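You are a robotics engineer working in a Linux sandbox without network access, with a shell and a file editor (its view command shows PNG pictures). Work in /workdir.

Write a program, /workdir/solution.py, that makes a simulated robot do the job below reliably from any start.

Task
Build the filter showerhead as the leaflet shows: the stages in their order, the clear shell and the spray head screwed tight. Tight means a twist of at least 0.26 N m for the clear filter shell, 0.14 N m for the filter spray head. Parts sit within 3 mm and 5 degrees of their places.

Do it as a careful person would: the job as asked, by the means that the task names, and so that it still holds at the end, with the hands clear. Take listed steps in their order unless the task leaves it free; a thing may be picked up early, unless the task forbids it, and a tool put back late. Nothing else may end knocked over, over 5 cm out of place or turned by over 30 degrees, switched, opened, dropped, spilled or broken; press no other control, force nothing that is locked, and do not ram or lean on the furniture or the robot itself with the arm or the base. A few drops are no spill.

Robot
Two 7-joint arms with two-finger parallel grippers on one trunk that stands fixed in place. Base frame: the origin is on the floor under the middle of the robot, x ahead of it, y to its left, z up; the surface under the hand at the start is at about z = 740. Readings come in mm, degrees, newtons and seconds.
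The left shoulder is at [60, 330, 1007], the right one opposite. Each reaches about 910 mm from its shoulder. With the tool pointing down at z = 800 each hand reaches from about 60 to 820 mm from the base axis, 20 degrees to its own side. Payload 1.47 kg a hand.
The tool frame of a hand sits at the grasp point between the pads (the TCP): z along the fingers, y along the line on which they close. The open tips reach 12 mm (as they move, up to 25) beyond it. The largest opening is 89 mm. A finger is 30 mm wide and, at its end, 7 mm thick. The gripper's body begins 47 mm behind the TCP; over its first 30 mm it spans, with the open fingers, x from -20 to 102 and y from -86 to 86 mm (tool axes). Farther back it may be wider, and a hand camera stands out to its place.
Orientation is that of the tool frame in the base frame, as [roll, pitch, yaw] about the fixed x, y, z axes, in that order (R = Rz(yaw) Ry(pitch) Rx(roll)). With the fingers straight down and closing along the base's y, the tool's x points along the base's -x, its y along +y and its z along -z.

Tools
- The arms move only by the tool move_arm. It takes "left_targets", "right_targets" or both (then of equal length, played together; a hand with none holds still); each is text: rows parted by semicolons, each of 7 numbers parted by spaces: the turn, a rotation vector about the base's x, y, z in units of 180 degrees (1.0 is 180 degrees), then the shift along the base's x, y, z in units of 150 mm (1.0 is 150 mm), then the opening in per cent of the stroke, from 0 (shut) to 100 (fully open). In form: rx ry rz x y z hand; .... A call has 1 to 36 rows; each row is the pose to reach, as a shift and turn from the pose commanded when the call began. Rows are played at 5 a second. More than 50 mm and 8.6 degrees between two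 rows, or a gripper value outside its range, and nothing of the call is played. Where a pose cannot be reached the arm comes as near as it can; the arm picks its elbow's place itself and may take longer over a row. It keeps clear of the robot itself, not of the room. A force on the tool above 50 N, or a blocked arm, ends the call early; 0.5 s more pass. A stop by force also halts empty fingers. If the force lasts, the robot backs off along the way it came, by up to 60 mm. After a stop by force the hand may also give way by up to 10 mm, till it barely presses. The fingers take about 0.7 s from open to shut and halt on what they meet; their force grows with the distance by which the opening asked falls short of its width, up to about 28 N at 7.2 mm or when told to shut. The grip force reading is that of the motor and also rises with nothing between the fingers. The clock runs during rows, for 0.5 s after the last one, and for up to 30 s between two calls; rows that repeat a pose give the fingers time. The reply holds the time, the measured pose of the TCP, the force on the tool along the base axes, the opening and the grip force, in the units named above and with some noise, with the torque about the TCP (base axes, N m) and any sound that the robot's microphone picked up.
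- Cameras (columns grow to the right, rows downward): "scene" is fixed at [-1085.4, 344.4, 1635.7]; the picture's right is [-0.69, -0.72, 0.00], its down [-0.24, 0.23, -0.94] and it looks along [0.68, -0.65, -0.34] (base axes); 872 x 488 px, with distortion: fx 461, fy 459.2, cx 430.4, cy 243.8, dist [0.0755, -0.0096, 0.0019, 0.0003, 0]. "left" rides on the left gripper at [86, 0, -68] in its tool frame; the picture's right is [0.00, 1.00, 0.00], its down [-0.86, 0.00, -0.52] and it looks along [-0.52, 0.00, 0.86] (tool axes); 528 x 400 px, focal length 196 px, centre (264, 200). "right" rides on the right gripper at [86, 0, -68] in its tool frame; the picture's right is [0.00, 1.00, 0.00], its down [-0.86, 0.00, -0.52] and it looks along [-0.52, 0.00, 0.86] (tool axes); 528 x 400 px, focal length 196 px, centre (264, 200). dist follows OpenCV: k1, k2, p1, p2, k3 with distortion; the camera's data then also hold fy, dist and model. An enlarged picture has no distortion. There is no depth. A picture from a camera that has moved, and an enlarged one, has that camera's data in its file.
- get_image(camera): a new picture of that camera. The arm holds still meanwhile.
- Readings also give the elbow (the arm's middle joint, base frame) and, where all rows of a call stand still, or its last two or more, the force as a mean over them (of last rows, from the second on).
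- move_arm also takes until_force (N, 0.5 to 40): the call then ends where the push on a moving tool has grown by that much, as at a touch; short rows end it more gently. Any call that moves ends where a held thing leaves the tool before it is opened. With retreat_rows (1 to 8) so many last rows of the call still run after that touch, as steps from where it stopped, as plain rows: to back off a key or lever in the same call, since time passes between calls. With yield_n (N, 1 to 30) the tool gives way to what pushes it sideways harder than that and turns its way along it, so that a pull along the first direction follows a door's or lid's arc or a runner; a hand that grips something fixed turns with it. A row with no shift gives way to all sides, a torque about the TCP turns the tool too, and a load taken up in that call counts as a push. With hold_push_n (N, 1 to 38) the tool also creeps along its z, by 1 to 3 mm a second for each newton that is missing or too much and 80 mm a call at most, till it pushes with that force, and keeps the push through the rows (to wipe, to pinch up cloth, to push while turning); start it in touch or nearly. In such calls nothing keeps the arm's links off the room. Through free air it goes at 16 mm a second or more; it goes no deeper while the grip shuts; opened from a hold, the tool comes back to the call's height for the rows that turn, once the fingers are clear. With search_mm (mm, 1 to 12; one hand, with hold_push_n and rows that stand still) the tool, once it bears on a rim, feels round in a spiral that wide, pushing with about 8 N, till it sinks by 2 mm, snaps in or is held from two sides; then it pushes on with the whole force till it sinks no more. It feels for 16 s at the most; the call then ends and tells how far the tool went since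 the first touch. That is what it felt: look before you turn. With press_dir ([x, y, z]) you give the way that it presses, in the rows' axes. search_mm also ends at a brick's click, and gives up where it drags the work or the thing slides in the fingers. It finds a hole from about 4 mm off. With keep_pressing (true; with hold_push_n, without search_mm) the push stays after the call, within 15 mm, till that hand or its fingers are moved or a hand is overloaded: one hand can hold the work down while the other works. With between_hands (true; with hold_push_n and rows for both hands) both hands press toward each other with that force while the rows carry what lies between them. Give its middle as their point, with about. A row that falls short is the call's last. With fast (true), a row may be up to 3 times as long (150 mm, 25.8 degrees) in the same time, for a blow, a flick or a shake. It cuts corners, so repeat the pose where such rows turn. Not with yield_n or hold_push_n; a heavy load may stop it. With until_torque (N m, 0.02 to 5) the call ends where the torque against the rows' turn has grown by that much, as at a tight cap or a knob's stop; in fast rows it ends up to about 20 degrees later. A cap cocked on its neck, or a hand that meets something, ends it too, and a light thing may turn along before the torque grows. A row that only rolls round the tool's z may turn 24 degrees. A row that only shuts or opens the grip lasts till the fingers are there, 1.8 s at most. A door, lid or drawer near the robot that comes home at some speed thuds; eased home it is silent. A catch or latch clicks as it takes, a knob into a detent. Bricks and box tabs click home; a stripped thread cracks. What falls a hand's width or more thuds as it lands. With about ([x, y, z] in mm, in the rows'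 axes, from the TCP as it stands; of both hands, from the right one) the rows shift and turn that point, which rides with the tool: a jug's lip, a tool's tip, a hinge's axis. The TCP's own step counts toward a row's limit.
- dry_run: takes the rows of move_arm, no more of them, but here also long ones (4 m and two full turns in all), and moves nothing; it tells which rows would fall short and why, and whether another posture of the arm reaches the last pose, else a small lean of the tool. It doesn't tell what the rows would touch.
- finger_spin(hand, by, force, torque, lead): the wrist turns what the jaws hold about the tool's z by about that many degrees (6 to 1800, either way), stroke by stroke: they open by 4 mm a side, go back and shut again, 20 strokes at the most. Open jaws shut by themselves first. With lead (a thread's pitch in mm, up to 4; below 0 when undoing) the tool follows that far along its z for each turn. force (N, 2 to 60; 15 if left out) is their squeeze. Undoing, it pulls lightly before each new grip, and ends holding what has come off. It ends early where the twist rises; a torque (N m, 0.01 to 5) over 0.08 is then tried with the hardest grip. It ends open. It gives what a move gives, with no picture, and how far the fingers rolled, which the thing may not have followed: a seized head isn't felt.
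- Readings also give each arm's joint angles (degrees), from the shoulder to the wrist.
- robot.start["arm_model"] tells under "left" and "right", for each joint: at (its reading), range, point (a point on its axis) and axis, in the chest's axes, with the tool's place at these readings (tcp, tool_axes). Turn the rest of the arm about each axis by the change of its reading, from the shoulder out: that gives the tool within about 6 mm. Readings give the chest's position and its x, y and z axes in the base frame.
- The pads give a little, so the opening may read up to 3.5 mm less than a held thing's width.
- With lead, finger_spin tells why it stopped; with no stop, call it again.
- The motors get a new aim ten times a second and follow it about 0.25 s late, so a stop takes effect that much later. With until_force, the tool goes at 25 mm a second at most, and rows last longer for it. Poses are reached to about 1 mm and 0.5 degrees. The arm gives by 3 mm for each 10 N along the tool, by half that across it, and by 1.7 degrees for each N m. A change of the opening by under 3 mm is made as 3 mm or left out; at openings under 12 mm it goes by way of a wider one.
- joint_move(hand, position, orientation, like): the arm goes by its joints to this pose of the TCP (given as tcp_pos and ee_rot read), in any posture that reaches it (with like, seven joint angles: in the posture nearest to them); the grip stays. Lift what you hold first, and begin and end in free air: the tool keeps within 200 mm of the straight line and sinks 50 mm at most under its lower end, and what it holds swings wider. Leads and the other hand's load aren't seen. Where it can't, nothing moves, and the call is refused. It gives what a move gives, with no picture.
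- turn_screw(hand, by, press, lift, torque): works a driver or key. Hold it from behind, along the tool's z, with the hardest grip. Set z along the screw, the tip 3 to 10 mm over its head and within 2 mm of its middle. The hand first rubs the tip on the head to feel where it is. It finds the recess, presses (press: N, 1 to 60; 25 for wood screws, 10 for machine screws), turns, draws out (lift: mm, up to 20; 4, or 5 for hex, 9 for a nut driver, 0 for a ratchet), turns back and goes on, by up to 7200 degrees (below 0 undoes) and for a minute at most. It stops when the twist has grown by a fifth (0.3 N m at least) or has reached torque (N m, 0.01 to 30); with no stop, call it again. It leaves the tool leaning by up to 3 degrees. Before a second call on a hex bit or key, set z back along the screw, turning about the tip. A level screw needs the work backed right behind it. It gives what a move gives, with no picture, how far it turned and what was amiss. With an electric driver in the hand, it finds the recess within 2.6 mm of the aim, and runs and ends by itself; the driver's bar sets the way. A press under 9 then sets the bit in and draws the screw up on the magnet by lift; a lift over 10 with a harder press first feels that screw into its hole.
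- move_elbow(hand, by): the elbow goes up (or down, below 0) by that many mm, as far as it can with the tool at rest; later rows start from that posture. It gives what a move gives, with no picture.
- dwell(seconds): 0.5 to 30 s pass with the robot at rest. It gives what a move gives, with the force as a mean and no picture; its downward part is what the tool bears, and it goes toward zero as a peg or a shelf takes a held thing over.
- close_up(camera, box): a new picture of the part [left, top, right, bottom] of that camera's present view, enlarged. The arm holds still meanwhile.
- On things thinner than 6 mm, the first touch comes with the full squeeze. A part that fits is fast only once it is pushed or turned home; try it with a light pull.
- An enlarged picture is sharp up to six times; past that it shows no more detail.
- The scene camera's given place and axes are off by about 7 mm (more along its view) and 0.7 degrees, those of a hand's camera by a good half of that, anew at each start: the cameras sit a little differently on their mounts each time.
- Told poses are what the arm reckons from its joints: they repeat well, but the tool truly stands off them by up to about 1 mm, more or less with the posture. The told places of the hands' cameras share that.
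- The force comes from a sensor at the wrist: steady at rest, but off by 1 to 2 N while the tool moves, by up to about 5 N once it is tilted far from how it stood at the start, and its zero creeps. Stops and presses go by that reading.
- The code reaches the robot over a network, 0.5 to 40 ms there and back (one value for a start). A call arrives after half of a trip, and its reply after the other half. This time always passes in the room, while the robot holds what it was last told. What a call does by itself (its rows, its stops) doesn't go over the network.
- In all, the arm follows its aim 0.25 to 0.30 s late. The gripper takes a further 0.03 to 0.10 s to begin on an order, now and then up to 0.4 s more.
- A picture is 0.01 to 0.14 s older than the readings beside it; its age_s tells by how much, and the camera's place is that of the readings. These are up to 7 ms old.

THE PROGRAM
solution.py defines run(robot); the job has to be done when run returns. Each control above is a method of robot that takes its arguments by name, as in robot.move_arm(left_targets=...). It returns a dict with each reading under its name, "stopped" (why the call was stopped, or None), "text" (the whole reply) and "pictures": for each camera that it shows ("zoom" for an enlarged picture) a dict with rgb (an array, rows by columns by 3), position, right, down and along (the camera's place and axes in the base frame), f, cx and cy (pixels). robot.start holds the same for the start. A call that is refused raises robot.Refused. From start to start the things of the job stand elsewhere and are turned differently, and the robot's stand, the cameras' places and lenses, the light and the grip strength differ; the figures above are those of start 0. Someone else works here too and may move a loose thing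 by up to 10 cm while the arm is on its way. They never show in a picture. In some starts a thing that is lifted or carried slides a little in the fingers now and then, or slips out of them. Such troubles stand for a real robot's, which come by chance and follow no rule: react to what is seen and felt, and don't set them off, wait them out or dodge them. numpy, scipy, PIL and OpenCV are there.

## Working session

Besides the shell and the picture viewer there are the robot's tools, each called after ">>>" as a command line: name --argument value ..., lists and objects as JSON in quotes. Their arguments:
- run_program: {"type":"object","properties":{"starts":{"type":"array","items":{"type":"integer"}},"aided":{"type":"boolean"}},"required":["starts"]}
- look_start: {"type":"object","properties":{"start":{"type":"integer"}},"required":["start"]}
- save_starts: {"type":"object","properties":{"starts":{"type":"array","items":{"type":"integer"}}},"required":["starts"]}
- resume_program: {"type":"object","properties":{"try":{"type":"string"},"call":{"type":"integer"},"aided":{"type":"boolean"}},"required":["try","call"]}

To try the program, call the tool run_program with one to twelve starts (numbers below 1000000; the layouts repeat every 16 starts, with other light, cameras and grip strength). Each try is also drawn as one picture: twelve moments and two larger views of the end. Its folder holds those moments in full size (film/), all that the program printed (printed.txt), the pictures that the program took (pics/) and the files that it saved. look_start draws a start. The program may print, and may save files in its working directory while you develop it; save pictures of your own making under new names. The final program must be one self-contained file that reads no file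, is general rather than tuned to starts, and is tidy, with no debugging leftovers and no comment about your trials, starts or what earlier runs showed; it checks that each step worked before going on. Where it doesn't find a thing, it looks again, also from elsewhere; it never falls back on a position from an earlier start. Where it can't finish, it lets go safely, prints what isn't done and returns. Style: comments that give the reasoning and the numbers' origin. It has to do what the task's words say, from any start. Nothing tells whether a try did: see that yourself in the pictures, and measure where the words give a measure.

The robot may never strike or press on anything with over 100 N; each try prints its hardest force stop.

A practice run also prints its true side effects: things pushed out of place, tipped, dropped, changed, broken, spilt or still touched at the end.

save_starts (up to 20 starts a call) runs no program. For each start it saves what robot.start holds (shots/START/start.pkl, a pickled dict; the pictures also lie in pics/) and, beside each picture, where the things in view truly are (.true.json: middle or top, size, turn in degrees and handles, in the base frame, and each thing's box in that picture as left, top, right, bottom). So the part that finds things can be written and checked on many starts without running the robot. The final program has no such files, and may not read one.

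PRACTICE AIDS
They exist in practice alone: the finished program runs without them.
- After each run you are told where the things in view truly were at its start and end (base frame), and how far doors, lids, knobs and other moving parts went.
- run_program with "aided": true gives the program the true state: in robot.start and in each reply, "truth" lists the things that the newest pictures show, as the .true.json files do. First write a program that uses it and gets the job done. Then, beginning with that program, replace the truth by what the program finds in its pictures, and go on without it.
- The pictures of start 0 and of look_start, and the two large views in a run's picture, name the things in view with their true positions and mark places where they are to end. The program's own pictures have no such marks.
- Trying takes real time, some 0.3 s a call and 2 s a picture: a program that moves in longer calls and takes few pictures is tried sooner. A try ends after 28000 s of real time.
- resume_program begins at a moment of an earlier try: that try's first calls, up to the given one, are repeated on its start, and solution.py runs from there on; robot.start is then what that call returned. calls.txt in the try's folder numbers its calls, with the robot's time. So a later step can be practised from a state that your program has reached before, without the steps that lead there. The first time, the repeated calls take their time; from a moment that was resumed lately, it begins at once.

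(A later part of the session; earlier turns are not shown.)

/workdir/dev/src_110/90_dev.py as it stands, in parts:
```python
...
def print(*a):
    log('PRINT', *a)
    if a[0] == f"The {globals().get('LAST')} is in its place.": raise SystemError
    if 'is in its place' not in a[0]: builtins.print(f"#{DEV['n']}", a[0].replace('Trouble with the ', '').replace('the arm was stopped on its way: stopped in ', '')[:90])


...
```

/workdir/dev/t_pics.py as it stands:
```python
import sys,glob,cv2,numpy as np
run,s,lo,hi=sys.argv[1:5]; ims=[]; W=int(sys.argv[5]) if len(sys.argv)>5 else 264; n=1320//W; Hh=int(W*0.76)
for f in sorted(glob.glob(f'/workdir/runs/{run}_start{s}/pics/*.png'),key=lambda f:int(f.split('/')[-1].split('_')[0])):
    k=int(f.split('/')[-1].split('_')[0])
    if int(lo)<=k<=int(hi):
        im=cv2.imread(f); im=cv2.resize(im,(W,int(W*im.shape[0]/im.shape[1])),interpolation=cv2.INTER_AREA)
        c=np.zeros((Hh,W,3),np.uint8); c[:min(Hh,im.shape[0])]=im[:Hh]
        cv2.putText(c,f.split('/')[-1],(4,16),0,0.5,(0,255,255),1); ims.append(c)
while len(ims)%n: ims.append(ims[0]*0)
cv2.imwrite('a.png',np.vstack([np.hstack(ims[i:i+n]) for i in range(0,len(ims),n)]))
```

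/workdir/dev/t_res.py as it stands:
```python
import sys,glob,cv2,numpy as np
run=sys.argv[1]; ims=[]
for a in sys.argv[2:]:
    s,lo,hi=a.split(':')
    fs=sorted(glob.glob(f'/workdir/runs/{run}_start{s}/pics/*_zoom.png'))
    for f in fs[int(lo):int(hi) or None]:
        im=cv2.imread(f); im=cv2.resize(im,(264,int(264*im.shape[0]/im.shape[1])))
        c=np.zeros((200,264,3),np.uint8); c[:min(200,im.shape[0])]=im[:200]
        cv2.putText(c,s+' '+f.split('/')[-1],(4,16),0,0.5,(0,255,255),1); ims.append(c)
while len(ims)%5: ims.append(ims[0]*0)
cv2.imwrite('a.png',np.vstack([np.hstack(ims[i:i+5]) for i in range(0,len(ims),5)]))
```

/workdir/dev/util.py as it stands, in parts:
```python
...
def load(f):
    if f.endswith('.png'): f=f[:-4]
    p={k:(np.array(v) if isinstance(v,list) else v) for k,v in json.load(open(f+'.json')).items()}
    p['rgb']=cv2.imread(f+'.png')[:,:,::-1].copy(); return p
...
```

View /workdir/dev/e.png

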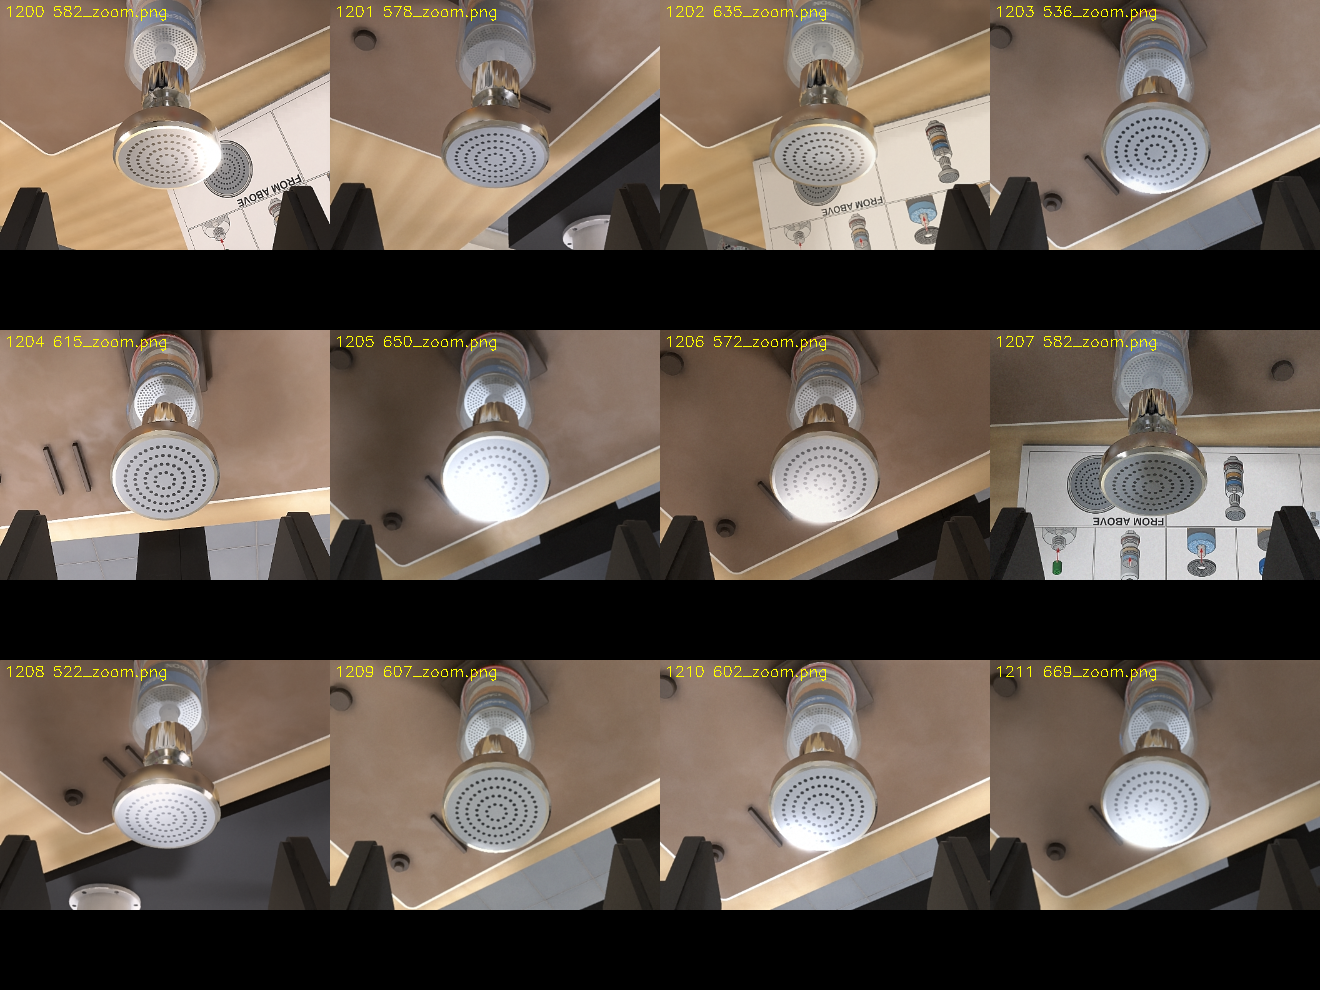

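View /workdir/dev/a.png

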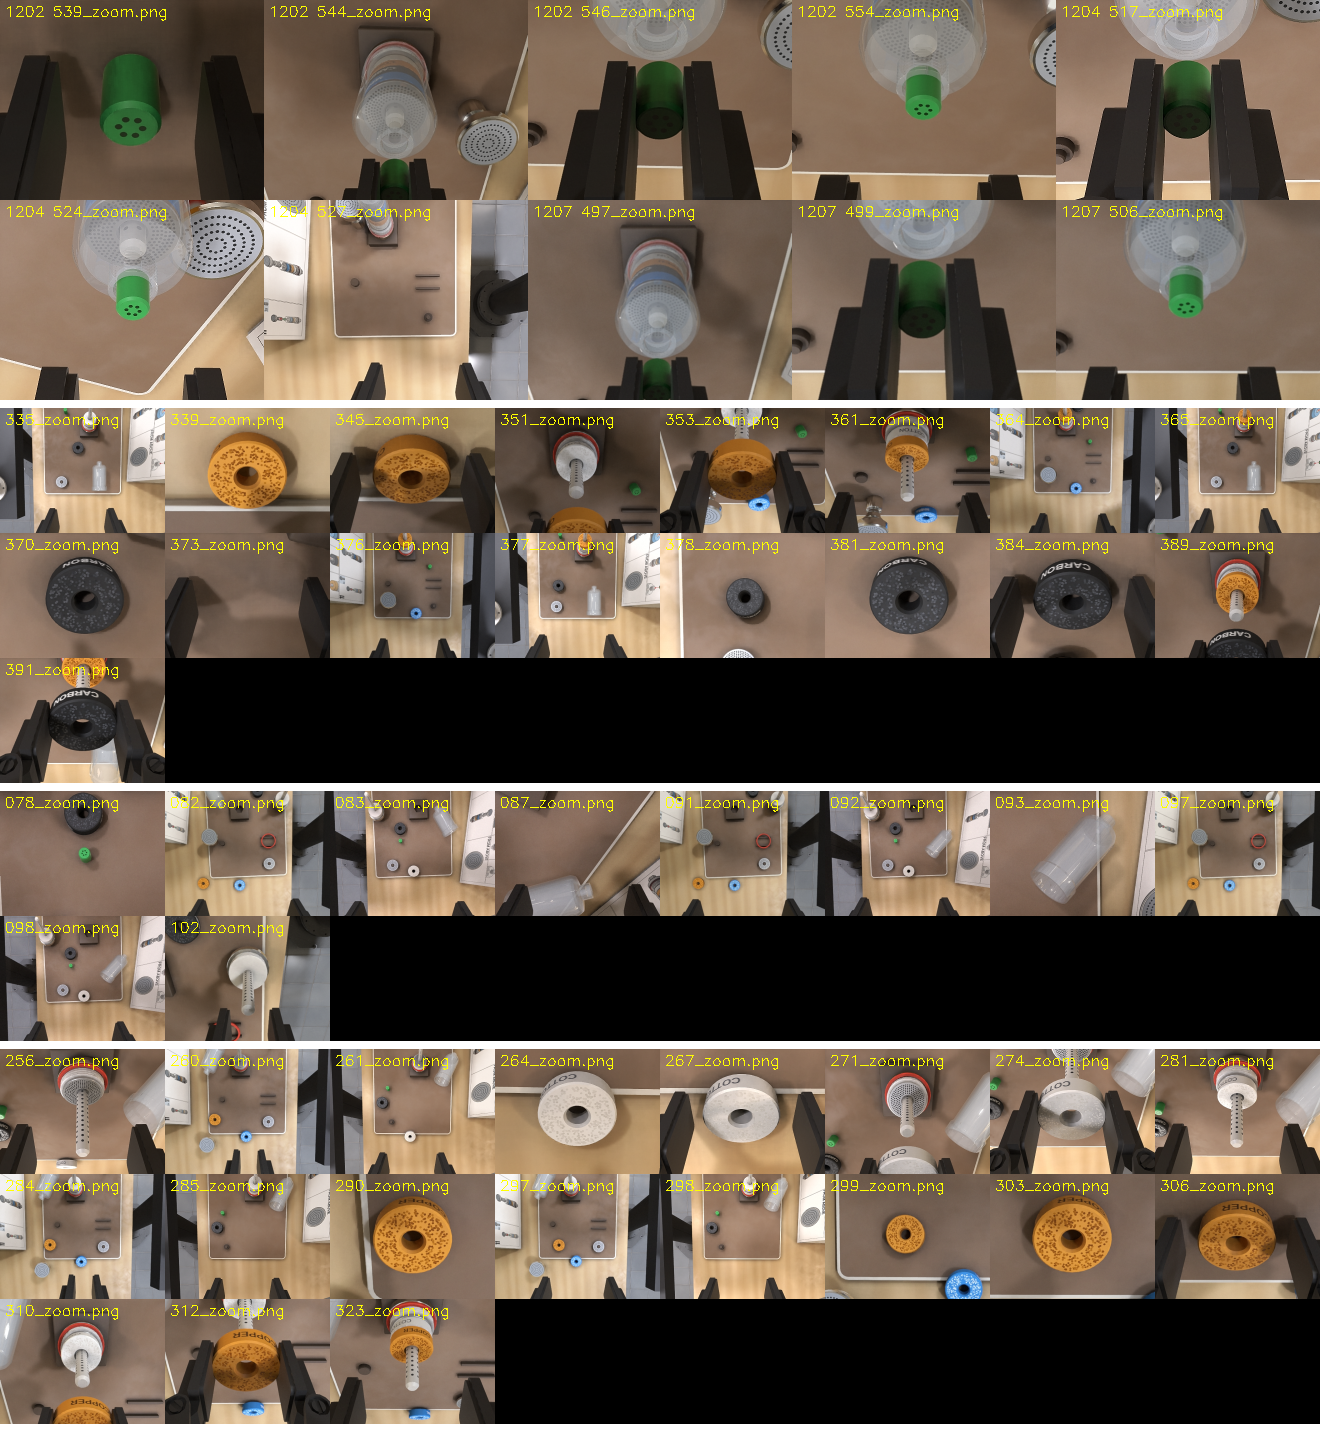

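>>> run_program --starts '[1212,1213,1214,1215]'

```text
start 1212: the program ran to its end; ended at 1140 s after 647 calls; force stops 0; side effects: none; picture: runs/114_start1212/film.png
truly, at the start (base frame, mm): shower filter base middle [491.0, -80.0, 809.0], turned 139.0 degrees; filter housing seal middle [499.0, 56.0, 757.0], turned -90.0 degrees; steel filter screen middle [498.0, 146.0, 758.0], turned -90.0 degrees; cotton filter stage middle [647.0, -387.0, 747.0], turned 178.0 degrees; copper filter stage middle [678.0, 118.0, 755.0], turned -147.0 degrees; carbon filter stage middle [436.0, -229.0, 755.0], turned -109.0 degrees; mineral filter stage middle [580.0, 47.0, 755.0], turned 83.0 degrees; steel filter screen middle [502.0, -284.0, 758.0], turned -90.0 degrees; flow restrictor middle [582.0, -162.0, 757.0], turned -112.0 degrees; clear filter shell middle [666.0, -115.0, 776.0], turned 41.0 degrees; filter spray head middle [705.0, -14.0, 780.0], turned 127.0 degrees; brown work board middle [585.0, -68.0, 752.0], turned -90.0 degrees
truly, at the end (base frame, mm): shower filter base middle [610.0, -68.0, 809.0], turned 147.0 degrees; filter housing seal middle [610.0, -69.0, 780.0], turned -77.0 degrees; steel filter screen middle [610.0, -68.0, 794.0], turned -91.0 degrees; cotton filter stage middle [610.0, -68.0, 803.0], turned 146.0 degrees; copper filter stage middle [610.0, -68.0, 817.0], turned -150.0 degrees; carbon filter stage middle [611.0, -68.0, 831.0], turned -112.0 degrees; mineral filter stage middle [611.0, -68.0, 845.0], turned 81.0 degrees; steel filter screen middle [610.0, -68.0, 854.0], turned -91.0 degrees; clear filter shell middle [610.0, -68.0, 837.0], turned -80.0 degrees; filter spray head middle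 [610.0, -68.0, 916.0], turned 125.0 degrees
The base is in its place.
The seal is in its place.
The lower screen is in its place.
The cotton stage is in its place.
The copper stage is in its place.
The carbon stage is in its place.
The mineral stage is in its place.
The upper screen is in its place.
The shell is tightened with 0.49 N m.
The shell is in its place.
The restrictor is in its place.
The spray head is tightened with 0.28 N m.
The spray head is in its place.
The showerhead is built.

start 1213: the program ran to its end; ended at 966 s after 557 calls; force stops 0; side effects: none; picture: runs/114_start1213/film.png
truly, at the start (base frame, mm): shower filter base middle [305.0, 77.0, 809.0], turned -93.0 degrees; filter housing seal middle [309.0, 184.0, 757.0], turned -90.0 degrees; steel filter screen middle [309.0, 275.0, 758.0], turned -90.0 degrees; cotton filter stage middle [508.0, -177.0, 755.0], turned -176.0 degrees; copper filter stage middle [526.0, 310.0, 755.0], turned -126.0 degrees; carbon filter stage middle [231.0, 6.0, 754.0], turned -16.0 degrees; mineral filter stage middle [389.0, 290.0, 755.0], turned 119.0 degrees; steel filter screen middle [309.0, -155.0, 758.0], turned -90.0 degrees; flow restrictor middle [227.0, -86.0, 749.0], turned -176.0 degrees; clear filter shell middle [448.0, -43.0, 776.0], turned 165.0 degrees; filter spray head middle [465.0, 153.0, 780.0], turned -178.0 degrees; shower filter leaflet middle [682.0, -2.0, 873.0], turned -92.0 degrees; brown work board middle [394.0, 60.0, 752.0], turned -90.0 degrees; heated towel rail switch middle [945.0, 96.0, 910.0], slid to 0.0 (shut 0.0, open 13.0)
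truly, at the end (base frame, mm): shower filter base middle [419.0, 60.0, 809.0], turned -93.0 degrees; filter housing seal middle [419.0, 61.0, 780.0], turned -107.0 degrees; steel filter screen middle [419.0, 60.0, 854.0], turned -94.0 degrees; cotton filter stage middle [419.0, 60.0, 803.0], turned 137.0 degrees; copper filter stage middle [419.0, 60.0, 817.0], turned -129.0 degrees; carbon filter stage middle [419.0, 60.0, 831.0], turned 89.0 degrees; mineral filter stage middle [419.0, 60.0, 845.0], turned 131.0 degrees; flow restrictor middle [419.0, 60.0, 895.0], turned -177.0 degrees; clear filter shell middle [419.0, 60.0, 837.0], turned -107.0 degrees; filter spray head middle [419.0, 60.0, 916.0], turned 30.0 degrees
truly, parts that move: heated towel rail switch slides from 0 (shut) to 13 (open) mm: 0 at the start, 0 to 0 on the way, 0 at the end
The base is in its place.
The seal is in its place.
The lower screen is in its place.
The cotton stage is in its place.
The copper stage is in its place.
The carbon stage is in its place.
The mineral stage is in its place.
The upper screen is in its place.
The shell is tightened with 0.47 N m.
The shell is in its place.
The restrictor is in its place.
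The spray head is tightened with 0.29 N m.
The spray head is in its place.
The showerhead is built.

start 1214: the program ran to its end; ended at 1106 s after 627 calls; force stops 0; side effects: none; picture: runs/114_start1214/film.png
truly, at the start (base frame, mm): shower filter base middle [456.0, -64.0, 809.0], turned -76.0 degrees; filter housing seal middle [403.0, 82.0, 757.0], turned -89.0 degrees; steel filter screen middle [401.0, 172.0, 758.0], turned -89.0 degrees; cotton filter stage middle [489.0, -276.0, 755.0], turned -3.0 degrees; copper filter stage middle [586.0, 233.0, 753.0], turned -115.0 degrees; carbon filter stage middle [341.0, -234.0, 755.0], turned 35.0 degrees; mineral filter stage middle [493.0, 94.0, 755.0], turned -89.0 degrees; steel filter screen middle [410.0, -258.0, 758.0], turned -89.0 degrees; flow restrictor middle [375.0, -48.0, 757.0], turned -89.0 degrees; clear filter shell middle [613.0, -147.0, 776.0], turned 121.0 degrees; filter spray head middle [615.0, 13.0, 780.0], turned -152.0 degrees; brown work board middle [491.0, -41.0, 752.0], turned -89.0 degrees
truly, at the end (base frame, mm): shower filter base middle [515.0, -39.0, 809.0], turned -92.0 degrees; filter housing seal middle [515.0, -39.0, 780.0], turned -104.0 degrees; steel filter screen middle [515.0, -39.0, 854.0], turned -87.0 degrees; cotton filter stage middle [515.0, -39.0, 803.0], turned -15.0 degrees; copper filter stage middle [515.0, -40.0, 817.0], turned -118.0 degrees; carbon filter stage middle [515.0, -40.0, 831.0], turned 30.0 degrees; mineral filter stage middle [515.0, -40.0, 845.0], turned -70.0 degrees; flow restrictor middle [516.0, -39.0, 895.0], turned -91.0 degrees; clear filter shell middle [515.0, -39.0, 837.0], turned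 -164.0 degrees; filter spray head middle [515.0, -39.0, 916.0], turned -110.0 degrees
The base is in its place.
The seal is in its place.
The lower screen is in its place.
The cotton stage is in its place.
The copper stage is in its place.
The carbon stage is in its place.
The mineral stage is in its place.
The upper screen is in its place.
Trouble with the shell: the arm was stopped on its way: stopped in row 10 (right hand): the held thing left the tool; the commanded pose is now the measured one.
The upper screen is in its place.
Trouble with the shell: the shell doesn't sit in the fingers as it should.
The shell is tightened with 0.56 N m.
The shell is in its place.
The restrictor is in its place.
The spray head is tightened with 0.36 N m.
The spray head is in its place.
The showerhead is built.

start 1215: the program ran to its end; ended at 1123 s after 624 calls; force stops 0; side effects: none; picture: runs/114_start1215/film.png
truly, at the start (base frame, mm): shower filter base middle [312.0, 15.0, 809.0], turned 27.0 degrees; filter housing seal middle [309.0, 134.0, 757.0], turned -90.0 degrees; steel filter screen middle [309.0, 225.0, 758.0], turned -90.0 degrees; cotton filter stage middle [339.0, -287.0, 747.0], turned -55.0 degrees; copper filter stage middle [485.0, 306.0, 747.0], turned -75.0 degrees; carbon filter stage middle [433.0, -125.0, 755.0], turned 142.0 degrees; mineral filter stage middle [392.0, 303.0, 747.0], turned -31.0 degrees; steel filter screen middle [309.0, -205.0, 758.0], turned -90.0 degrees; flow restrictor middle [256.0, -254.0, 757.0], turned 142.0 degrees; clear filter shell middle [496.0, 42.0, 776.0], turned 146.0 degrees; filter spray head middle [482.0, 191.0, 780.0], turned -115.0 degrees; brown work board middle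 [394.0, 10.0, 752.0], turned -90.0 degrees; shower filter leaflet middle [695.0, 12.0, 873.0], turned -84.0 degrees
truly, at the end (base frame, mm): shower filter base middle [419.0, 10.0, 809.0], turned 27.0 degrees; filter housing seal middle [420.0, 10.0, 780.0], turned -107.0 degrees; steel filter screen middle [419.0, 10.0, 854.0], turned -94.0 degrees; cotton filter stage middle [419.0, 10.0, 803.0], turned -59.0 degrees; copper filter stage middle [420.0, 10.0, 817.0], turned 116.0 degrees; carbon filter stage middle [419.0, 10.0, 831.0], turned 168.0 degrees; mineral filter stage middle [419.0, 10.0, 845.0], turned -34.0 degrees; clear filter shell middle [419.0, 10.0, 837.0], turned 98.0 degrees; filter spray head middle [419.0, 10.0, 916.0], turned 84.0 degrees
The base is in its place.
The seal is in its place.
The lower screen is in its place.
The cotton stage is in its place.
The copper stage is in its place.
The carbon stage is in its place.
The mineral stage is in its place.
The upper screen is in its place.
The shell is tightened with 0.63 N m.
The shell is in its place.
The restrictor is in its place.
Trouble with the spray head: the spray head isn't where it was.
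The restrictor is in its place.
The spray head is tightened with 0.33 N m.
The spray head is in its place.
The showerhead is built.
```

```bash
cd /workdir/dev && export OMP_NUM_THREADS=1 && python t_res.py 114 1212:-11:-7 1212:-1:0 1213:-1:0 1214:-1:0 1215:-1:0 && cp a.png m0.png && python t_pics.py 114 1214 450 560 132 && cp a.png m1.png && python t_pics.py 114 1215 535 625 132 && cp a.png m2.png && python -c "
import cv2,numpy as np
bar=np.full((8,1320,3),255,np.uint8)
cv2.imwrite('a.png',np.vstack([x for k in (0,1,2) for x in (cv2.imread(f'm{k}.png'),bar)]))"; cmp ../solution.py ../runs/114_start1215/solution.py && echo same
```

```text
same
```

View /workdir/dev/a.png

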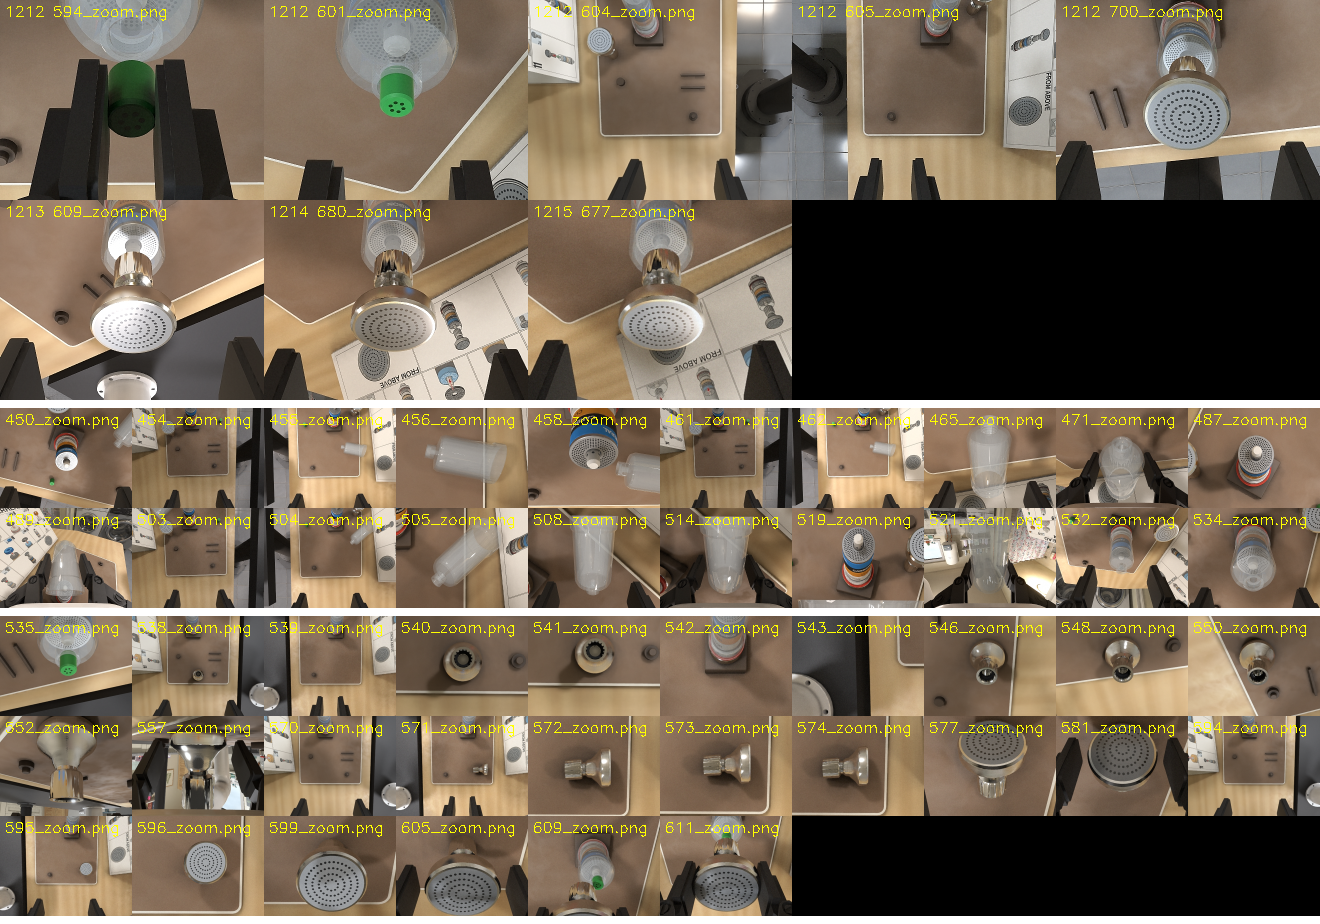

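```bash
cd /workdir/dev && export OMP_NUM_THREADS=1 && python t_pics.py 114 1215 485 534 165; python - <<'E'
import json,glob
for f in sorted(glob.glob('/workdir/runs/114_start1215/pics/*.json')):
    k=int(f.split('/')[-1][:3])
    if 495<=k<=520: j=json.load(open(f)); print(k,j['position'],j['along'])
E
```

```text
497 [396.0, 260.8, 1187.8] [-0.003, 0.0563, -0.9984]
498 [394.3, -240.3, 1189.0] [0.001, -0.0512, -0.9987]
502 [481.4, 104.9, 949.2] [0.005, 0.5151, -0.8571]
504 [420.7, -161.9, 1083.6] [-0.0042, 0.7185, -0.6955]
507 [419.2, 184.4, 1082.2] [0.002, -0.7237, -0.6901]
510 [593.3, 11.0, 1082.5] [-0.7205, 0.0006, -0.6935]
513 [254.4, 10.6, 1200.3] [0.5173, -0.0017, -0.8557]
515 [392.0, -152.0, 1199.8] [0.0871, 0.5114, -0.8549]
517 [575.4, -45.7, 1200.2] [-0.4837, 0.1792, -0.8567]
520 [393.9, 260.6, 1188.0] [0.0023, 0.0548, -0.9985]
```

View /workdir/dev/a.png

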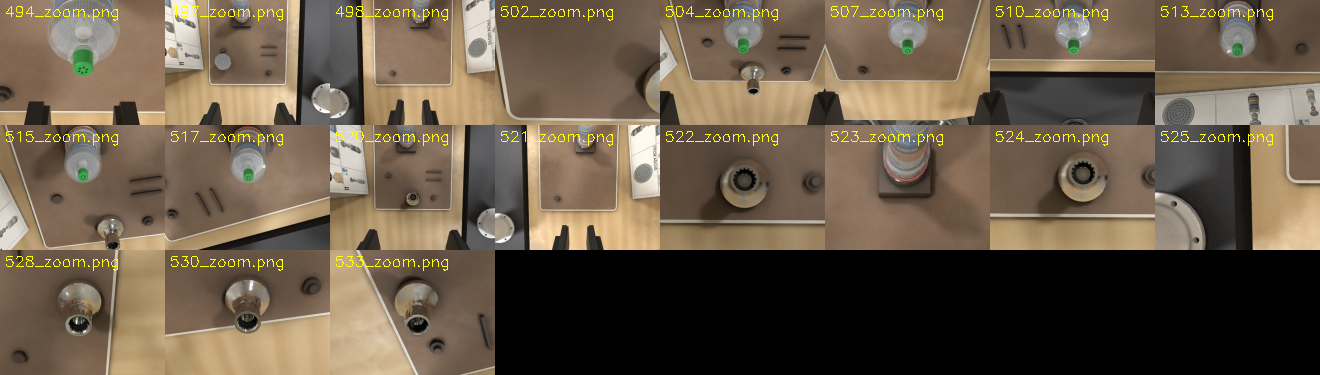

